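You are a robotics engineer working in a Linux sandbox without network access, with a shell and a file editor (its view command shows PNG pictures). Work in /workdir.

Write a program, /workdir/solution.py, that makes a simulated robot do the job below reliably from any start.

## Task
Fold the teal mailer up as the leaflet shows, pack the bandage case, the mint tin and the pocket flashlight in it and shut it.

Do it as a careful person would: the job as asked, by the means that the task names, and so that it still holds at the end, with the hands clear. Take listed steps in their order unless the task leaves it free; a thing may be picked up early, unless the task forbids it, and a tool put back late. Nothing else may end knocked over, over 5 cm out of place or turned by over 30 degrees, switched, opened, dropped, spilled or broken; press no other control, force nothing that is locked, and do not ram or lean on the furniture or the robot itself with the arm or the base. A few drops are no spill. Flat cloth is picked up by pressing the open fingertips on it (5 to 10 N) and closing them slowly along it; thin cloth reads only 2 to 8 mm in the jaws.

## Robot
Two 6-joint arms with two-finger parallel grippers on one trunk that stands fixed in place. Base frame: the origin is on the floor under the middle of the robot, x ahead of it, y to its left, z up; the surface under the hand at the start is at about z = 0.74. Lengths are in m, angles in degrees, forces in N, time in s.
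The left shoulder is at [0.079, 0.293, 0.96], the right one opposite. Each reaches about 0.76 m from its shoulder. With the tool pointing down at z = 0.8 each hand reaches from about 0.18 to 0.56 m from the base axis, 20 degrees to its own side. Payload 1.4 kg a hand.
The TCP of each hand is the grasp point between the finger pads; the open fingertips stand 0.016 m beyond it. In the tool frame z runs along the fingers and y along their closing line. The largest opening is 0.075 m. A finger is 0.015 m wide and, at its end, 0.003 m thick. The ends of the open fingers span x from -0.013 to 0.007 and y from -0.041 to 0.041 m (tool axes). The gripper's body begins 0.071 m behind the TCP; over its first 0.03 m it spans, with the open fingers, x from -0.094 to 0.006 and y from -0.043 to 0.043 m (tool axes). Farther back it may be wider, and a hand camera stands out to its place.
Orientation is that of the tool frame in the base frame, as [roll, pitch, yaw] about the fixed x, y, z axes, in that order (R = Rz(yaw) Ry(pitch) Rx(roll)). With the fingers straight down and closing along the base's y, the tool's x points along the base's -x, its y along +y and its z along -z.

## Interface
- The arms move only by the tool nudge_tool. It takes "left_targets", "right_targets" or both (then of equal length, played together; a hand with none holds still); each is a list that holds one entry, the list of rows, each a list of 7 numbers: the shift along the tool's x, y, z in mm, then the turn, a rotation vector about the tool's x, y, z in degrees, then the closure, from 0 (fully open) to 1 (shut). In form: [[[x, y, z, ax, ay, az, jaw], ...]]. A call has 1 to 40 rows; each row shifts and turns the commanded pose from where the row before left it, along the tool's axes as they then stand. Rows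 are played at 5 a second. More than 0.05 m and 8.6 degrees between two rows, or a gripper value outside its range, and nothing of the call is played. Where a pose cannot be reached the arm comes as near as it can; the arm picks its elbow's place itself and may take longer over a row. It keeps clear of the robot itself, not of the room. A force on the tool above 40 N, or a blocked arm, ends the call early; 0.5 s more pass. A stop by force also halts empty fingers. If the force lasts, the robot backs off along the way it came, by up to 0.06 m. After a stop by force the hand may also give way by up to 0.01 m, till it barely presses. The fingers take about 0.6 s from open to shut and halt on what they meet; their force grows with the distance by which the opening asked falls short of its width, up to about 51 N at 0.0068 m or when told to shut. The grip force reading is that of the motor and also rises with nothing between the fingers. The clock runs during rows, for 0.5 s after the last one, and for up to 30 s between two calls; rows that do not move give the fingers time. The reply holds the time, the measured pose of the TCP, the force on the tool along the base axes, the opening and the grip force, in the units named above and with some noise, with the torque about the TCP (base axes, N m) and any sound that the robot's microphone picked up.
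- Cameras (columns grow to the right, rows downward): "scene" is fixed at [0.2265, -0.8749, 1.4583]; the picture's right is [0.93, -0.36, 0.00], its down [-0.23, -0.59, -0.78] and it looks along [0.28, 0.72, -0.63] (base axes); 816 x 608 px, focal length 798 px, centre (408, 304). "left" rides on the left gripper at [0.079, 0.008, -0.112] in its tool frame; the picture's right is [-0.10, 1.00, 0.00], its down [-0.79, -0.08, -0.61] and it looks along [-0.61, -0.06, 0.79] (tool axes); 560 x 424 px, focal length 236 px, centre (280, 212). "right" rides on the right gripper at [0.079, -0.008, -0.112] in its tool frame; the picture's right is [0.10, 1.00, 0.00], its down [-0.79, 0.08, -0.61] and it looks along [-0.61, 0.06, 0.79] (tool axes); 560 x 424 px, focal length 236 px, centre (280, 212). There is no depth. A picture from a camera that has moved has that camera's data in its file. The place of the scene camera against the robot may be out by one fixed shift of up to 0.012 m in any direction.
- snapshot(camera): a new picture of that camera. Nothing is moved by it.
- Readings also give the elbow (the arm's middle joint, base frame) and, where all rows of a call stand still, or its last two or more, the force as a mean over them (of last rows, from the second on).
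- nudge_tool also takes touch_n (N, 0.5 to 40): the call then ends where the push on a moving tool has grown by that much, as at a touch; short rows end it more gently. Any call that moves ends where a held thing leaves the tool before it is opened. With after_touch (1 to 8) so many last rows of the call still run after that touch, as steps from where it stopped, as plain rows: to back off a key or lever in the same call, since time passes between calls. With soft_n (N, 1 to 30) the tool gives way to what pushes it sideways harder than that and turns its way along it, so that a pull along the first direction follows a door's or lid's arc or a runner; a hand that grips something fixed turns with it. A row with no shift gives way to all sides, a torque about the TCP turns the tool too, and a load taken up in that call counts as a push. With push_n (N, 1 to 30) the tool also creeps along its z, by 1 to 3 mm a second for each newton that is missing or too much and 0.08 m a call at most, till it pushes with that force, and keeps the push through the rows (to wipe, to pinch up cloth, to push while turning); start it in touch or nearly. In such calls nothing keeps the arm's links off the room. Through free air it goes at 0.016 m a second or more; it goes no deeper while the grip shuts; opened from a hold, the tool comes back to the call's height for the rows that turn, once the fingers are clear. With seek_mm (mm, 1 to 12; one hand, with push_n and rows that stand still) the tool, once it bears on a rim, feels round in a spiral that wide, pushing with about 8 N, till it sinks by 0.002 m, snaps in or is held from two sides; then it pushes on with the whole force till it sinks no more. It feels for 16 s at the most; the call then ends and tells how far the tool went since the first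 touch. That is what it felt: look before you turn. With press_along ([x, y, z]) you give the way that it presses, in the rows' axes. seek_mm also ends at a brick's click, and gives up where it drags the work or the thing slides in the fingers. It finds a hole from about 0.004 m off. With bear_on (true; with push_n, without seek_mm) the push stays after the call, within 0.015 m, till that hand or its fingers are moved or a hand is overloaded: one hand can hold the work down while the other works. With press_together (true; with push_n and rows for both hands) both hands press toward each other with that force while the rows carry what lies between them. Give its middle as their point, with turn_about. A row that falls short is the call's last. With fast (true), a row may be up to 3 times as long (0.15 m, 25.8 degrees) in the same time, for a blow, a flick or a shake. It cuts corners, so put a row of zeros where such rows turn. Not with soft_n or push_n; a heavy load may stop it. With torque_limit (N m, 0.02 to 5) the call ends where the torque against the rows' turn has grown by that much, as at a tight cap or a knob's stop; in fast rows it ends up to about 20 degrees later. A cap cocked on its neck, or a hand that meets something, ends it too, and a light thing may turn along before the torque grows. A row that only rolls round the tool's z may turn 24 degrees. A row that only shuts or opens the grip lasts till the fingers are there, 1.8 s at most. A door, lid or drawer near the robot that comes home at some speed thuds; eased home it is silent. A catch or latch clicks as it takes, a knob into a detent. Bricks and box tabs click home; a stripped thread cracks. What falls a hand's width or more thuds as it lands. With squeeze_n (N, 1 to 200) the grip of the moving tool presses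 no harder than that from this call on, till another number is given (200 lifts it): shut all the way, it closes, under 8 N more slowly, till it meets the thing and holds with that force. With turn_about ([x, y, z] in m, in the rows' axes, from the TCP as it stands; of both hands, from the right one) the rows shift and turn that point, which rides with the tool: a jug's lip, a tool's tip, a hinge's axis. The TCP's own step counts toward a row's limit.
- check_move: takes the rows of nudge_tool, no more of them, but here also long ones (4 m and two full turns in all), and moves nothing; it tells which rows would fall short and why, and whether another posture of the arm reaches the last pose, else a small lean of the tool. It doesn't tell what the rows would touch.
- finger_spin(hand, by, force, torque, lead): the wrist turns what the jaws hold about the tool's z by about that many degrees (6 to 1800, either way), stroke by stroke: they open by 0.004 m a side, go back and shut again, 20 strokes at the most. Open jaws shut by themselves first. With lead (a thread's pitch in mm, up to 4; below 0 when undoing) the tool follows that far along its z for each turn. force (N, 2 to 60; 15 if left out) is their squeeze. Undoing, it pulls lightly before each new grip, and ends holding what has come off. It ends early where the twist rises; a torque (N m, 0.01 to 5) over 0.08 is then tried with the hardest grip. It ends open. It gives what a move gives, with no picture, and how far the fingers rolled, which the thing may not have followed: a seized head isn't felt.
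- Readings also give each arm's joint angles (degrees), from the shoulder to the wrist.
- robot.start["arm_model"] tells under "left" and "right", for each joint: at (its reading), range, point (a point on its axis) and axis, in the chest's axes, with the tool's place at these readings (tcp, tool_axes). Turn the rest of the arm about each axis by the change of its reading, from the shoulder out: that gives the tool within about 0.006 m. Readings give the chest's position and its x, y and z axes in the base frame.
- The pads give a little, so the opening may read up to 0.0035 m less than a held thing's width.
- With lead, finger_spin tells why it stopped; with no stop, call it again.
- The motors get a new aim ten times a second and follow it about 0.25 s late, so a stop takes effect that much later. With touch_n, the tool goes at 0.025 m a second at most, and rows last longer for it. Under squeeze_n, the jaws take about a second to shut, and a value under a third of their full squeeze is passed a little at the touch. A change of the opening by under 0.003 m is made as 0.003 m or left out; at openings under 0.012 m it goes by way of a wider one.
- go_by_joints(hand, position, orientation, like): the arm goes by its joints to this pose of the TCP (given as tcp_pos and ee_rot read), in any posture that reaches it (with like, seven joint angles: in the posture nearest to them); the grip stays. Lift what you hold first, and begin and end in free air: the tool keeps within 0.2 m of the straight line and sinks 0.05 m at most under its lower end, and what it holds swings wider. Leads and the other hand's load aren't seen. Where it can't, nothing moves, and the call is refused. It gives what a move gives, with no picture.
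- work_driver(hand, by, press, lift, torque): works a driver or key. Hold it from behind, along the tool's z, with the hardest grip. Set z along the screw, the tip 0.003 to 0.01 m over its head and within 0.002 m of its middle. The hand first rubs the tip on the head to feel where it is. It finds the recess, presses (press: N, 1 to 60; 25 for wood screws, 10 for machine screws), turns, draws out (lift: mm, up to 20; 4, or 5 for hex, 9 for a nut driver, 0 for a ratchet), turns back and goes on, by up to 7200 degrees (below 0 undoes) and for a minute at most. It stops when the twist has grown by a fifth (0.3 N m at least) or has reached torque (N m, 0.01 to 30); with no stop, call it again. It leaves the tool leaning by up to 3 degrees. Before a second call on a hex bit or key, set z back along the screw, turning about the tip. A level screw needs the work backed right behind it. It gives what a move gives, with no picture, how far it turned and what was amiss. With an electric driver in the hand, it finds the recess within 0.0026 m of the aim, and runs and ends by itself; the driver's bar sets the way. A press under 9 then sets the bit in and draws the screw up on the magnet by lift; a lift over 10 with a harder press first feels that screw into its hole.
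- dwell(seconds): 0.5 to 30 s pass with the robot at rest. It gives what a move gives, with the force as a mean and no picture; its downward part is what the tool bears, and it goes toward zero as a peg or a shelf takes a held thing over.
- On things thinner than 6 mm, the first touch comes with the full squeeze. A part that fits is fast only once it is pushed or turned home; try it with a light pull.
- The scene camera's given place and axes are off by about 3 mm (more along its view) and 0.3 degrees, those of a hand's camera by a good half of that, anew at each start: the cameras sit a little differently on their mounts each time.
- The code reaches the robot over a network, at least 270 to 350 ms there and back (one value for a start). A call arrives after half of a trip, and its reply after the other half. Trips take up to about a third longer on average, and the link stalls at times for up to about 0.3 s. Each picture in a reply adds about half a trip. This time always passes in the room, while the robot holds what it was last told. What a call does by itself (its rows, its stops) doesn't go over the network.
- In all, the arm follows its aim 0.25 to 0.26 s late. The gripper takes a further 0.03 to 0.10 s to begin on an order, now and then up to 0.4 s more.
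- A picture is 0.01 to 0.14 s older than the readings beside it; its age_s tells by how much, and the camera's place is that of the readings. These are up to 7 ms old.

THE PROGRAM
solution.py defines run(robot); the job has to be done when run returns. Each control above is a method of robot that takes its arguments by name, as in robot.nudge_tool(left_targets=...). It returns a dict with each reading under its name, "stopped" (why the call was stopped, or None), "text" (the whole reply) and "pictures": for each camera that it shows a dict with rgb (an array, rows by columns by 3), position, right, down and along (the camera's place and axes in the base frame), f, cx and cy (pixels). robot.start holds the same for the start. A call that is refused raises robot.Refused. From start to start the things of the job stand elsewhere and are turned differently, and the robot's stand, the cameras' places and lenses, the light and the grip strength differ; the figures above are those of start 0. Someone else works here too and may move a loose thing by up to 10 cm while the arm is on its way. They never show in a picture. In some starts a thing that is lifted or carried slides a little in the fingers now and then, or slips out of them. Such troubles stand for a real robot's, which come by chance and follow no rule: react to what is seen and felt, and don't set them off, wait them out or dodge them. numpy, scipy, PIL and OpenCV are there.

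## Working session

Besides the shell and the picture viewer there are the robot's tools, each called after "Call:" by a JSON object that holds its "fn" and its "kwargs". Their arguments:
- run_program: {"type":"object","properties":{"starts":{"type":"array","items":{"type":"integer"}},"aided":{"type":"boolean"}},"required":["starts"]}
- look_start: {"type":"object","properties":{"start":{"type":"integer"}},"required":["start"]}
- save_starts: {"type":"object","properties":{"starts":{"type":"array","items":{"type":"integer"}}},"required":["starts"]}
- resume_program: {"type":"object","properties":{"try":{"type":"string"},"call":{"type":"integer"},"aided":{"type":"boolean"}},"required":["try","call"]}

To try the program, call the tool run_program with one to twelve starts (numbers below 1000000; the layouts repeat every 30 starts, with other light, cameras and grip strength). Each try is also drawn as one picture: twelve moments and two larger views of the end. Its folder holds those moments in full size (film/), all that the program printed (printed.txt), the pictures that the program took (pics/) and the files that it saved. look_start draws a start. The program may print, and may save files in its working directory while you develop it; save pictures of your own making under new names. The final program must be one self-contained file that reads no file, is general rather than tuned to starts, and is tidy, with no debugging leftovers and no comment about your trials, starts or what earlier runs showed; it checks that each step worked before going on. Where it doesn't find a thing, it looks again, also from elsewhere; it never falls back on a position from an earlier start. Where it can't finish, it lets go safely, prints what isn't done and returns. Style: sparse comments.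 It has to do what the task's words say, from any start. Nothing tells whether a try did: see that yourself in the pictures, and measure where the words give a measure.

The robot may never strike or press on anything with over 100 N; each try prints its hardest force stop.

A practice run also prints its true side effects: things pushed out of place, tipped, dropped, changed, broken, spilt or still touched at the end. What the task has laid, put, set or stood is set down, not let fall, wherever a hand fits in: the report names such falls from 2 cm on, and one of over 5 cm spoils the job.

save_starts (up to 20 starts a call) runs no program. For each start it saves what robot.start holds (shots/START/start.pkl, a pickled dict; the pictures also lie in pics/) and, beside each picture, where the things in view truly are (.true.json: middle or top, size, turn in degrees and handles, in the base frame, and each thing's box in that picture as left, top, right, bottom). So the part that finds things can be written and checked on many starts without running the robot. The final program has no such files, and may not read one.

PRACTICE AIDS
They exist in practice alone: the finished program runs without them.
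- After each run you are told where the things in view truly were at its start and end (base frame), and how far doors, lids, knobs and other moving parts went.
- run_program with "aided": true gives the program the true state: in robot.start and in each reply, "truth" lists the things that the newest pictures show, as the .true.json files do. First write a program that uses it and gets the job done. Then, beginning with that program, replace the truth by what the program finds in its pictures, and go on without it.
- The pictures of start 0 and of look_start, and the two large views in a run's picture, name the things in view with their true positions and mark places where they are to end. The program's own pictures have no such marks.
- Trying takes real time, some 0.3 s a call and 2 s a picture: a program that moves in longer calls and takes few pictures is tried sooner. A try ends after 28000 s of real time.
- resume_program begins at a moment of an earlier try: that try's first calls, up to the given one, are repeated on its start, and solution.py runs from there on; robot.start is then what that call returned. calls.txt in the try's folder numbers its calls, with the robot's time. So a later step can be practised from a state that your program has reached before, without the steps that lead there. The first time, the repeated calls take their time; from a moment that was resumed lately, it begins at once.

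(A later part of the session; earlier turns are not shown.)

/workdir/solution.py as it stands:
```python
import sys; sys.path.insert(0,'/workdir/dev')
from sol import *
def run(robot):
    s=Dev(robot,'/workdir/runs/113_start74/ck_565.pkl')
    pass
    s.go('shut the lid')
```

```bash
cd /workdir; ls; wc -l src/*; cat tmp/final.py
```

```text
dev
dev_ok56
pics
runs
shots
solution.py
src
start0
tmp
  109 src/a_geo.py
  126 src/b_vis.py
  186 src/c_bot.py
  298 src/d_fold.py
   54 src/dbg.py
  134 src/e_items.py
  125 src/f_job.py
 1032 total
"""src/?_*.py -> one tidy file"""
import ast,glob,io,sys,tokenize,re
W=120
HEAD='''"""Fold the teal mailer, pack three things in it and shut it.

Lengths are in mm, angles in degrees, forces in N. In the box's frame X points right, Y toward the lid and Z up.
"""
'''
class Strip(ast.NodeTransformer):
    def visit_Expr(s,n):
        f=getattr(n.value,'func',None)
        if isinstance(f,ast.Attribute) and isinstance(f.value,ast.Name) and f.value.id=='s' and f.attr in('log','check','show','log_limit','peek'): return None
        return s.generic_visit(n)
    def visit_Name(s,n):
        if n.id=='s': n.id='self'
        return n
    def visit_arg(s,n):
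        if n.arg=='s': n.arg='self'
        return n
    def visit_If(s,n):
        s.generic_visit(n);return n if n.body else None
    def visit_ExceptHandler(s,n):
        s.generic_visit(n)
        if n.name and not any(isinstance(x,ast.Name) and x.id==n.name for x in ast.walk(n)): n.name=None
        return n
def toks(text):
    out=[];depth=0;fs=0
    try:
        for t in tokenize.generate_tokens(io.StringIO('('+text+')').readline):
            if t.type==tokenize.FSTRING_START: fs+=1
            if t.type==tokenize.FSTRING_END: fs-=1;continue
            if fs or not t.string: continue
            if t.type==tokenize.OP and t.string in ')]}': depth-=1
            out.append((t.string,t.start[1]-1,depth-1,t.type))
            if t.type==tokenize.OP and t.string in '([{': depth+=1
    except (tokenize.TokenError,SyntaxError): pass
    return [t for t in out if 0<=t[1]<len(text)]
def cuts(text):
    T=[t for t in toks(text) if t[2]==0];words=[t[0] for t in T]
    if 'for' in words:
        i=words.index('for');return [t[1] for t in T[i:] if t[0] in('for','if')]
    lam=False;c=[]
    for t in T:
        if t[0]=='lambda': lam=True
        if t[0]==':': lam=False
        if t[0]==',' and not lam and t[1]+2<len(text): c.append(t[1]+2)
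    if c: return c
    for group in(('if','else'),('or',),('and',),('<','>','<=','>=','!=','=='),('&','|'),('+','-')):
        c=[t[1] for t in T if t[0] in group and t[1]>0 and text[t[1]-1]==' ' and text[t[1]+len(t[0])]==' ']
        if c: return c
    return []
def pairs(text):
    T=toks(text);st=[];out=[]
    for w,i,d,k in T:
        if k==tokenize.OP and d==0 and w in'([{': st.append(i)
        if k==tokenize.OP and d==0 and w in')]}' and st: out.append((st.pop(),i))
    return out
def fill(text,ind):
    if len(text)+ind<=W: return [' '*ind+text]
    c=cuts(text)
    if not c: return split(text,ind)
    parts=[text[a:b].strip() for a,b in zip([0]+c,c+[len(text)])];lines=[];cur=''
    for p in parts:
        if cur and ind+len(cur)+1+len(p)>W: lines.append(cur);cur=p
        else: cur=(cur+' '+p).strip()
    lines.append(cur)
    return [x for l in lines for x in(fill(l,ind) if l.count(' for ')==0 and not l.endswith(',') and l!=text else split(l,ind))]
def split(text,ind):
    if len(text)+ind<=W: return [' '*ind+text]
    P=[(a,b) for a,b in pairs(text) if b-a>1 and a+ind<W and len(text)-b+ind<=W]
    if not P: return [' '*ind+text]
    a,b=max(P,key=lambda p:p[1]-p[0]);inner=text[a+1:b]
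    while inner[0] in'([{' and pairs(inner)==[(0,len(inner)-1)] and len(inner)+ind+4>W: a+=1;b-=1;inner=text[a+1:b]
    return [' '*ind+text[:a+1]]+fill(inner,ind+4)+[' '*ind+text[b:]]
def statement(line):
    text=line.strip();ind=len(line)-len(line.lstrip())
    if len(line)<=W or text.startswith('"""'): return [line]
    m=re.match(r'(return |yield |if |elif |[\w\.\[\]\', ]+ [-+*&]?= )(.*?)(:?)$',text)
    if m and cuts(m[2]) and not text.startswith(('def ','for ')): return [' '*ind+m[1]+'(']+fill(m[2],ind+4)+[' '*ind+')'+m[3]]
    return split(text,ind)
def bare(line):
    m=re.match(r'(\s*(?:return |yield |[\w\.\[\]\', ]+ = ))(\(.*\))$',line)
    if m and pairs(m[2])==[(0,len(m[2])-1)] and len(line)-2<=W and not any(t[0]=='for' and t[2]==0 for t in toks(m[2][1:-1])) and m[2][-2] not in',(' and not m[1].strip(' =').isupper(): return m[1]+m[2][1:-1]
    return line
def build():
    tree=Strip().visit(ast.parse(''.join(open(f).read().rstrip('\n')+'\n' for f in sorted(glob.glob('/workdir/src/?_*.py')))))
    out=HEAD;prev='import'
    for node in tree.body:
        kind='def' if isinstance(node,(ast.FunctionDef,ast.ClassDef)) else 'import' if isinstance(node,(ast.Import,ast.ImportFrom)) else 'const'
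        gap='\n\n' if 'def' in(kind,prev) else '\n' if kind!=prev else ''
        lines=[x for l in ast.unparse(node).split('\n') for x in statement(bare(l))]
        out+=gap+'\n'.join(lines)+'\n';prev=kind
    out=re.sub(r'(def [^\n]*:\n)\n( +def )',r'\1\2',out).replace('import re\n','import re\n\n')
    out=re.sub(r'(?<=\d)e-0(\d)',r'e-\1',out)
    same=ast.dump(ast.Module(ast.parse(out).body[1:],[]))==ast.dump(ast.parse(ast.unparse(tree)))
    assert same,'formatting changed the code'
    return out
if __name__=='__main__':
    out=build();open(sys.argv[1] if len(sys.argv)>1 else '/workdir/solution.py','w').write(out)
    print(out.count('\n'),'lines;',sum(len(l)>W for l in out.split('\n')),'too long')
```

```bash
cd /workdir; cp solution.py tmp/stub.py; cat tmp/stub.py; cat tmp/rs; cat tmp/sum; cat src/a_geo.py src/b_vis.py
```

```text
import sys; sys.path.insert(0,'/workdir/dev')
from sol import *
def run(robot):
    s=Dev(robot,'/workdir/runs/113_start74/ck_565.pkl')
    pass
    s.go('shut the lid')
#!/bin/bash
# [PRE='python stmts on s'] rs run call first [last]  -> solution.py that resumes; rs alone -> whole run
cd /workdir; python3 tmp/build.py
if [ -z "$1" ]; then a="Dev(robot)";b="${2:+None,'$2'}"; else d=$(ls -d /workdir/runs/$1*|tail -1); a="Dev(robot,'$d/ck_$(printf %03d $2).pkl')";b="'$3'${4:+,'$4'}"; fi
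printf "import sys; sys.path.insert(0,'/workdir/dev')\nfrom sol import *\ndef run(robot):\n    s=$a\n    ${PRE:-pass}\n    s.go($b)\n" > solution.py
#!/bin/bash
for d in $(ls -d /workdir/runs/*|tail -${1:-1}); do echo "#### $(basename $d)"; awk '/^==/{st=$0; sub(/ cpu.*/,"",st); pr=0} /^CK/{ if($0 !~ /END|GAVE/){k=$3" "$4" "$5" "$6" "$7; sub(/ [0-9]+s.*/,"",k); if(k==last && k !~ /move the/) print "  again: "$0; last=k} } /TROUBLE|^STOP|GAVE UP|END|Error|Traceback|^could|^cannot|short|out of reach/{ if(!pr){print st; pr=1}; print "  " substr($0,1,150)}' $d/log.txt; done
import re
import cv2
import numpy as np
from scipy.ndimage import map_coordinates
from scipy.optimize import least_squares
from scipy.spatial.transform import Rotation
HANDS=('left','right');SIDE={'left':-1,'right':1};OTHER={'left':'right','right':'left'}
TABLE=740.;CARD=2.5
def V(*a): return np.array(a,float)
UP=V(0,0,1);DOWN=np.diag([-1.,1,-1])
def norm(v): return np.linalg.norm(v)
def unit(v): return np.asarray(v,float)/norm(v)
def sind(a): return np.sin(np.radians(a))
def cosd(a): return np.cos(np.radians(a))
def ray(a): return V(cosd(a),sind(a))
def heading(v): return np.degrees(np.arctan2(v[1],v[0]))
def wrap(a,period=360): return (a+period/2)%period-period/2
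def rv(v): return cv2.Rodrigues(np.radians(np.asarray(v,float)))[0]
def logR(R): return np.degrees(Rotation.from_matrix(R).as_rotvec())
def Rz(a): return rv([0,0,a])
def posed(points,pose):
    """Points of a thing on the table at pose (x, y, yaw), in the base frame."""
    return np.asarray(points,float)@Rz(pose[2]).T+V(pose[0],pose[1],TABLE)
def grid(*axes): return np.stack(np.meshgrid(*axes,indexing='ij'),-1).reshape(-1,len(axes))
def border(polygon,step):
    """Points along a closed polygon and its direction at each."""
    points,tangents=[],[];polygon=np.asarray(polygon,float)
    for a,b in zip(polygon,np.roll(polygon,-1,0)):
        n=max(1,round(norm(b-a)/step));points+=[a+(b-a)*(i+.5)/n for i in range(n)];tangents+=[unit(b-a)]*n
    return np.array(points),np.array(tangents)
def rectangle(x,y,z=0): return np.array([(-x,-y,z),(x,-y,z),(x,y,z),(-x,y,z)],float)
class Chain:
    """Kinematics of one arm's six moving joints."""
    MOVING=[0,1,3,4,5,6]
    def __init__(s,model,chest):
        s.at=np.array(model['at'])[s.MOVING];s.range=np.array(model['range'])[s.MOVING]
        s.axes=np.array([unit(model['axis'][i]) for i in s.MOVING]);s.points=np.array(model['point'])[s.MOVING]*1000+chest
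        s.p0=np.array(model['tcp'])*1000+chest;s.R0=Rotation.from_matrix(np.array(model['tool_axes']).T).as_matrix()
    def links(s,q):
        R,t,axes,points=np.eye(3),np.zeros(3),[],[]
        for axis,point,turn in zip(s.axes,s.points,q-s.at):
            axes.append(R@axis);points.append(R@point+t);Q=rv(axis*turn);t=t+R@(point-Q@point);R=R@Q
        return R@s.p0+t,R@s.R0,np.array(axes),np.array(points)
    def pose(s,q): return s.links(q)[:2]
    def jacobian(s,q):
        p,R,axes,points=s.links(q)
        return p,R,np.vstack([np.cross(axes,p-points).T*np.pi/180,axes.T])
    def solve(s,p,R,q):
        """Joint angles near q for a tool pose, and the error that is left."""
        weight=V(1,1,1,3,3,3)
        for _ in range(40):
            p1,R1,J=s.jacobian(q);error=np.r_[p-p1,logR(R@R1.T)]*weight
            if np.abs(error).max()<.02: break
            J=J*weight[:,None];step=np.linalg.solve(J.T@J+.02*np.eye(6),J.T@error);q=q+step*min(1,20/np.abs(step).max())
        return q,norm(error)
    def nearest(s,p,R,q):
        """As solve, but off the joints' limits and a straight elbow, at the cost of the tool's tilt."""
        def error(q): p1,R1=s.pose(q);return np.r_[p-p1,logR(R@R1.T)/2]
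        low,high=s.range[:,0]+V(2,2,26,2,2,2),s.range[:,1]-2;free=s.solve(p,R,q)[0]
        return free if ((low<free)&(free<high)).all() else least_squares(error,np.clip(q,low+.1,high-.1),bounds=(low,high),max_nfev=25).x
    def margin(s,q): return min((q-s.range[:,0]).min(),(s.range[:,1]-q).min())
def arc(x,y,r,a0,a1,n=5): return [tuple(V(x,y)+r*ray(a)) for a in np.linspace(a0,a1,n)]
def blank():
    """Each panel's parent, crease point, outward direction and outline. X is right, Y toward the lid."""
    panels={'base':(None,None,None,[(-103.2,-61.5),(103.2,-61.5),(103.2,61.5),(-103.2,61.5)]),
       'front':('base',(0,-61.5),(0,-1),[(-99.8,-61.5),(-99.8,-132)]+arc(0,-132,10,180,0,7)+[(99.8,-132),(99.8,-61.5)]),
       'back':('base',(0,61.5),(0,1),[(-99.8,61.5),(99.8,61.5),(99.8,132.6),(-99.8,132.6)]),
       'lid':('back',(0,132.6),(0,1),[(-92.2,132.6),(92.2,132.6),(92.2,252),(-92.2,252)]),
       'tuck':('lid',(0,252),(0,1),[(-88,252),(88,252)]+arc(68,296,20,0,90)+arc(-68,296,20,90,180))}
    ear=[(99.8,64.5),(158,64.5),(158,115),(137,129),(99.8,129)]
    sides={'front ear':('front',[(x,-y) for x,y in np.roll(ear,-1,0)[::-1]]),'back ear':('back',ear),
        'outer':('base',[(103.2,-61.5),(174.3,-61.5),(174.3,61.5),(103.2,61.5)]),
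        'top':('outer',[(174.3,-61.5),(181.1,-61.5),(181.1,61.5),(174.3,61.5)]),
        'inner':('top',[(181.1,-58.5),(251,-56),(251,56),(181.1,58.5)]),
        'wing':('lid',[(92.2,135.6),(102.2,136.6),(119.2,144.6),(138.2,162.6),(154.2,185.6),(155.2,222.6),(92.2,243.6)])}
    for hand,side in SIDE.items():
        for name,(parent,outline) in sides.items():
            parent=f'{hand} {parent}' if parent in sides else parent
            panels[f'{hand} {name}']=(parent,(side*outline[0][0],0),(side,0),[(side*x,y) for x,y in outline][::side])
    return {name:(*panel[:3],np.array(panel[3])) for name,panel in panels.items()}
PANELS=blank();CREASES=list(PANELS)[1:]
EDGES={name:border(panel[3],6) for name,panel in PANELS.items()}
def frames(angles):
    """Turn and shift that take each panel from the flat blank to its folded place."""
    out={'base':(np.eye(3),np.zeros(3))}
    for name in CREASES:
        parent,crease,outward,_=PANELS[name];R,t=out[parent]
        Q=rv(V(outward[1],-outward[0],0)*angles[name]);c=V(*crease,CARD/2);out[name]=R@Q,t+R@(c-Q@c)
    return out
def fold(names,flat,angles):
    out=np.empty_like(flat)
    for name,(R,t) in frames(angles).items(): mine=names==name;out[mine]=flat[mine]@R.T+t
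    return out
def swung(a): return V(-sind(a),cosd(a))
HINGE=V(61.5,72.3)
def lid_corner(a): return HINGE+119.4*swung(a)
def choices(crease):
    """Angles that a crease may have. The lid goes with its tuck: free, or leaning on the inside of the front wall."""
    if crease!='lid': return [{crease:a} for a in range(-40*('ear' in crease),100 if crease=='front' else 125,5)]
    pairs=[*grid(range(-20,61,5),range(0,111,10)),*((a,90-a+np.degrees(np.arccos((lid_corner(a)[0]+58)/64))) for a in range(60,91,5))]
    return [{'lid':lid,'tuck':tuck} for lid,tuck in pairs]
def card_points(angles,step=24):
    """Points spread over the card and round its panels."""
    out=[]
    for name,(R,t) in frames(angles).items():
        outline=PANELS[name][3];middle=outline.mean(0)
        P=np.vstack([middle+(border(outline,step/k)[0]-middle)*k for k in(.9,.5)])
        out.append(np.c_[P,np.full(len(P),CARD/2)]@R.T+t)
    return np.vstack(out)
ITEMS={'bandage case':(358,85,52),'mint tin':(136,60,42),'pocket flashlight':(47,76,28)}
ITEM_HEIGHT=16
def white_level(picture):
    pixels=np.asarray(picture['rgb'],float).reshape(-1,3);light=pixels.mean(1)
    plain=(light>70)&(np.ptp(pixels,axis=1)<.3*light)
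    return np.median(pixels[plain],0) if plain.sum()>500 else np.full(3,135.)
class View:
    """A picture with its camera; R and p are the camera's best known pose."""
    def __init__(s,name,picture,white):
        s.name=name;s.f=picture['f'];s.centre=V(picture['cx'],picture['cy'])-.5
        s.p=s.p0=np.array(picture['position'])*1000
        s.R=s.R0=Rotation.from_matrix(np.stack([picture['right'],picture['down'],picture['along']],1)).as_matrix()
        s.image=(np.asarray(picture['rgb'])/white).astype(np.float32);r,g,b=np.moveaxis(s.image,2,0)
        s.light=s.image.mean(2);s.chroma=(g+b)/2-r;s.h,s.w=s.light.shape
        s.teal=2*(np.minimum(g,b)-r-np.maximum(0,g-b-.05))/(g+b+.15)
        s.clear=np.clip((s.light-.4)/.25,0,1);s.maps={}
    def project(s,X,pose=None):
        R,p=pose or (s.R,s.p);Y=(X-p)@R
        return Y[...,:2]/np.maximum(Y[...,2:],1e-3)*s.f+s.centre,Y[...,2]
    def ground(s,pixel,height):
        d=s.R@V(*(pixel-s.centre)/s.f,1);return s.p+d*(TABLE+height-s.p[2])/min(d[2],-1e-3)
    def blobs(s,item):
        hue,saturation,value=np.moveaxis(cv2.cvtColor(cv2.GaussianBlur(s.image,(0,0),.6),cv2.COLOR_RGB2HSV),2,0)
        mask=np.uint8((abs(wrap(hue-ITEMS[item][0]))<16)&(saturation>.33)&(value>.25))
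        mask=cv2.morphologyEx(mask,cv2.MORPH_CLOSE,np.ones((5,5),np.uint8))
        return [cv2.convexHull(c) for c in cv2.findContours(mask,cv2.RETR_EXTERNAL,cv2.CHAIN_APPROX_NONE)[0] if cv2.contourArea(c)>30]
    def evidence(s,kind):
        """Per pixel: 1 where the kind's colour shows, -1 where it doesn't, 0 where the dark robot may hide it."""
        if kind not in s.maps:
            if kind in ITEMS:
                shows=np.zeros((s.h,s.w),np.float32)
                for hull in s.blobs(kind): cv2.fillConvexPoly(shows,hull,1)
            else: shows=np.clip((s.teal-{'card':.16,'print':.06}[kind])/.14,0,1)
            s.maps[kind]=np.pad(cv2.GaussianBlur(shows-(1-shows)*s.clear,(0,0),1.2),1)
        return s.maps[kind]
    def sample(s,kind,X):
        pixel=np.clip(s.project(X)[0]+1,0,(s.w+1,s.h+1)).astype(np.float32)
        return cv2.remap(s.evidence(kind),pixel,None,cv2.INTER_LINEAR)
def seek(views,kind,shape,centre,span,step,rounds=3,pull=0):
    """The pose on the table at which a shape's weighted points fit the views best, and the score per view."""
    points,weights=shape;best,span,step=V(*centre),V(*span),V(*step)
    for _ in range(rounds):
        xs,ys,yaws=(b+np.arange(-round(r/d),round(r/d)+1)*d for b,r,d in zip(best,span,step))
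        shifts=grid(xs,ys,[0]);away=pull*np.hypot(*(shifts[:,:2]-centre[:2]).T);top=-np.inf
        for yaw in yaws:
            X=posed(points,(0,0,yaw))+shifts[:,None];scores=np.array([v.sample(kind,X)@weights for v in views])
            total=scores.sum(0)-away-2*pull*abs(yaw-centre[2]);i=total.argmax()
            if total[i]>top: top,best,each=total[i],V(*shifts[i,:2],yaw),scores[:,i]
        span,step=step,step/3
    return best,each
def weighted(inside,outside=()):
    weights=[np.full(len(part),sign/len(part)) for part,sign in((inside,1),(outside,-1)) if len(part)]
    return np.vstack([inside,*outside]),np.concatenate(weights)/len(weights)
def blank_shape():
    """Points on the flat blank, and points of the table close around it."""
    inside=card_points(dict.fromkeys(CREASES,0),40);around=grid(np.arange(-288,289,24),np.arange(-168,361,24),[0])
    gaps=np.linalg.norm(around[:,None,:2]-np.vstack([*(edge[0] for edge in EDGES.values()),inside[:,:2]]),axis=-1).min(1)
    return weighted(inside,around[(gaps>22)&(gaps<50)])
def item_shape(item):
    _,length,width=ITEMS[item]
    rims=[border(rectangle(length/2-d,width/2-d,z),8)[0] for d,z in((1.5,1),(1.5,ITEM_HEIGHT-1),(8,8))]
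    return weighted(np.vstack(rims),border(rectangle(length/2+20,width/2+20,8),14)[0])
def find_item(views,item):
    """The item's pose and a score up to 1, from the view that shows it best."""
    found=None,0
    for view in views:
        for hull in sorted(view.blobs(item),key=cv2.contourArea)[-4:]:
            p=view.ground(hull[:,0].mean(0),10)
            if not(100<p[0]<900 and abs(p[1])<750): continue
            pose,score=seek([view],item,item_shape(item),(*p[:2],0),(30,30,90),(3,3,6),2)
            if score[0]>found[1]: found=pose,score[0]
    return found
def on_leaflet(u,v):
    """Points of the leaning leaflet; its frame starts at the left foot, X along the foot."""
    P=grid(u,v);return np.c_[P[:,0],P[:,1]*cosd(60),P[:,1]*sind(60)]
def leaflet_shape():
    drawn=[on_leaflet((85,108,131),(33,48,63)),on_leaflet((260,285,310,335,363),(13,41,70)),on_leaflet((58,160,262),(130,150)),on_leaflet((60,160,262,365),(225,))]
    plain=[on_leaflet((15,40,180,205,240,383,408),(15,45,75)),on_leaflet((265,310,355),(88,)),on_leaflet((110,212,340,390),(120,160))]
    return weighted(np.vstack(drawn),np.vstack(plain))
def silhouette(view,pose,angles,scale):
    """Mask of the card as a camera at pose, in the box's frame, sees it, and each panel's seen face."""
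    R,p=pose;mask=np.zeros((round(view.h*scale),round(view.w*scale)),np.uint8);faces={}
    for name,(Q,t) in frames(angles).items():
        z=CARD*((p-t)@Q[:,2]>CARD/2);corners=PANELS[name][3]
        Y=(np.c_[corners,np.full(len(corners),z)]@Q.T+t-p)@R;kept=[]
        for a,b in zip(Y,np.roll(Y,-1,0)):
            if a[2]>=15: kept.append(a)
            if (a[2]>=15)!=(b[2]>=15): kept.append(a+(b-a)*(15-a[2])/(b[2]-a[2]))
        if len(kept)>2:
            Y=np.array(kept);pixels=(Y[:,:2]/Y[:,2:]*view.f+view.centre+.5)*scale-.5
            cv2.fillPoly(mask,[np.round(pixels*8).astype(np.int32)],1,shift=3);faces[name]=Q,t,z
    return mask,faces
def outline(view,pose,angles):
    """Along the card's silhouette: panel names, points of the flat blank, pixels and outward normals."""
    mask,faces=silhouette(view,pose,angles,2);parts=[(np.zeros(0,str),np.zeros((0,3)),np.zeros((0,2)),np.zeros((0,2)))]
    for name,(Q,t,z) in faces.items():
        points,tangents=EDGES[name];flat=np.c_[points,np.full(len(points),z)];X=flat@Q.T+t
        pixels,depth=view.project(X,pose);along=view.project(X+tangents@Q.T[:2],pose)[0]-pixels
        normals=along[:,::-1]*V(-1,1)/(np.hypot(*along.T)[:,None]+1e-9)*(1 if z else -1)
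        keep=(depth>25)&(pixels>3).all(1)&(pixels<(view.w-4,view.h-4)).all(1)
        for gap in(1.5,3):
            at=np.round(np.clip((pixels+gap*normals)*2+.5,0,V(*mask.shape[::-1])-1)).astype(int);keep&=mask[at[:,1],at[:,0]]==0
        parts.append((np.full(keep.sum(),name),flat[keep],pixels[keep],normals[keep]))
    return [np.concatenate(column) for column in zip(*parts)]
def find_edges(view,pixels,normals,radius):
    """Offsets along the normals to the nearest step from card to background, and where there is one."""
    ds=.5 if radius<8 else 1;offsets=np.arange(-radius-3,radius+3.01,ds);k,j,n=int(3/ds),int(1/ds),len(offsets)
    line=pixels[:,None]+offsets[None,:,None]*normals[:,None]
    teal,chroma,light=(map_coordinates(a,[line[...,1],line[...,0]],order=1,mode='nearest') for a in(view.teal,view.chroma,view.light))
    drop=chroma[:,k-j:n-k-j]-chroma[:,k+j:n-k+j];offsets=offsets[k:-k]
    edge=(teal[:,:-2*k]>.25)&(teal[:,2*k:]<.17)&(light[:,2*k:]>.65*light[:,:-2*k])&(drop>.06)
    edge[:,1:]&=drop[:,1:]>=drop[:,:-1];edge[:,:-1]&=drop[:,:-1]>=drop[:,1:];edge[:,[0,-1]]=False
    rows=np.arange(len(pixels));i=np.where(edge,abs(offsets),1e9).argmin(1);found=edge[rows,i];i=np.clip(i,1,len(offsets)-2)
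    a,b,c=drop[rows,i-1],drop[rows,i],drop[rows,i+1]
    return offsets[i]+ds*np.clip(.5*(a-c)/np.minimum(a-2*b+c,-1e-6),-1,1),found
def table_edge(views,xs=np.arange(226,340,2.)):
    """The x of the table's near edge: the last straight step in colour across the views, if they show one."""
    X=grid(np.arange(-450,451,6.),xs,[TABLE])[:,[1,0,2]].reshape(-1,len(xs),3);steps=[]
    for view in views:
        pixels=view.project(X)[0].astype(np.float32)
        colour,teal=(cv2.remap(cv2.GaussianBlur(a,(0,0),1),pixels,None,cv2.INTER_LINEAR) for a in(view.image,view.teal))
        plain=(colour.mean(2)>.6)&(np.ptp(colour,axis=2)<.15);usable=plain[:,6:]&(abs(teal[:,:-6])<.3)&(colour[:,:-6].mean(2)>0)
        change=np.abs(colour[:,6:]-colour[:,:-6]).max(2)+2*np.abs(np.diff(colour[:,6:]-colour[:,:-6],axis=2)).max(2)
        steps.append(np.where(usable,change>.09,np.nan))
    steps=np.concatenate(steps);share=np.nansum(steps,0)/(np.isfinite(steps).sum(0)+15)
    return xs[np.flatnonzero(share>.55).max(initial=0)]+2
```

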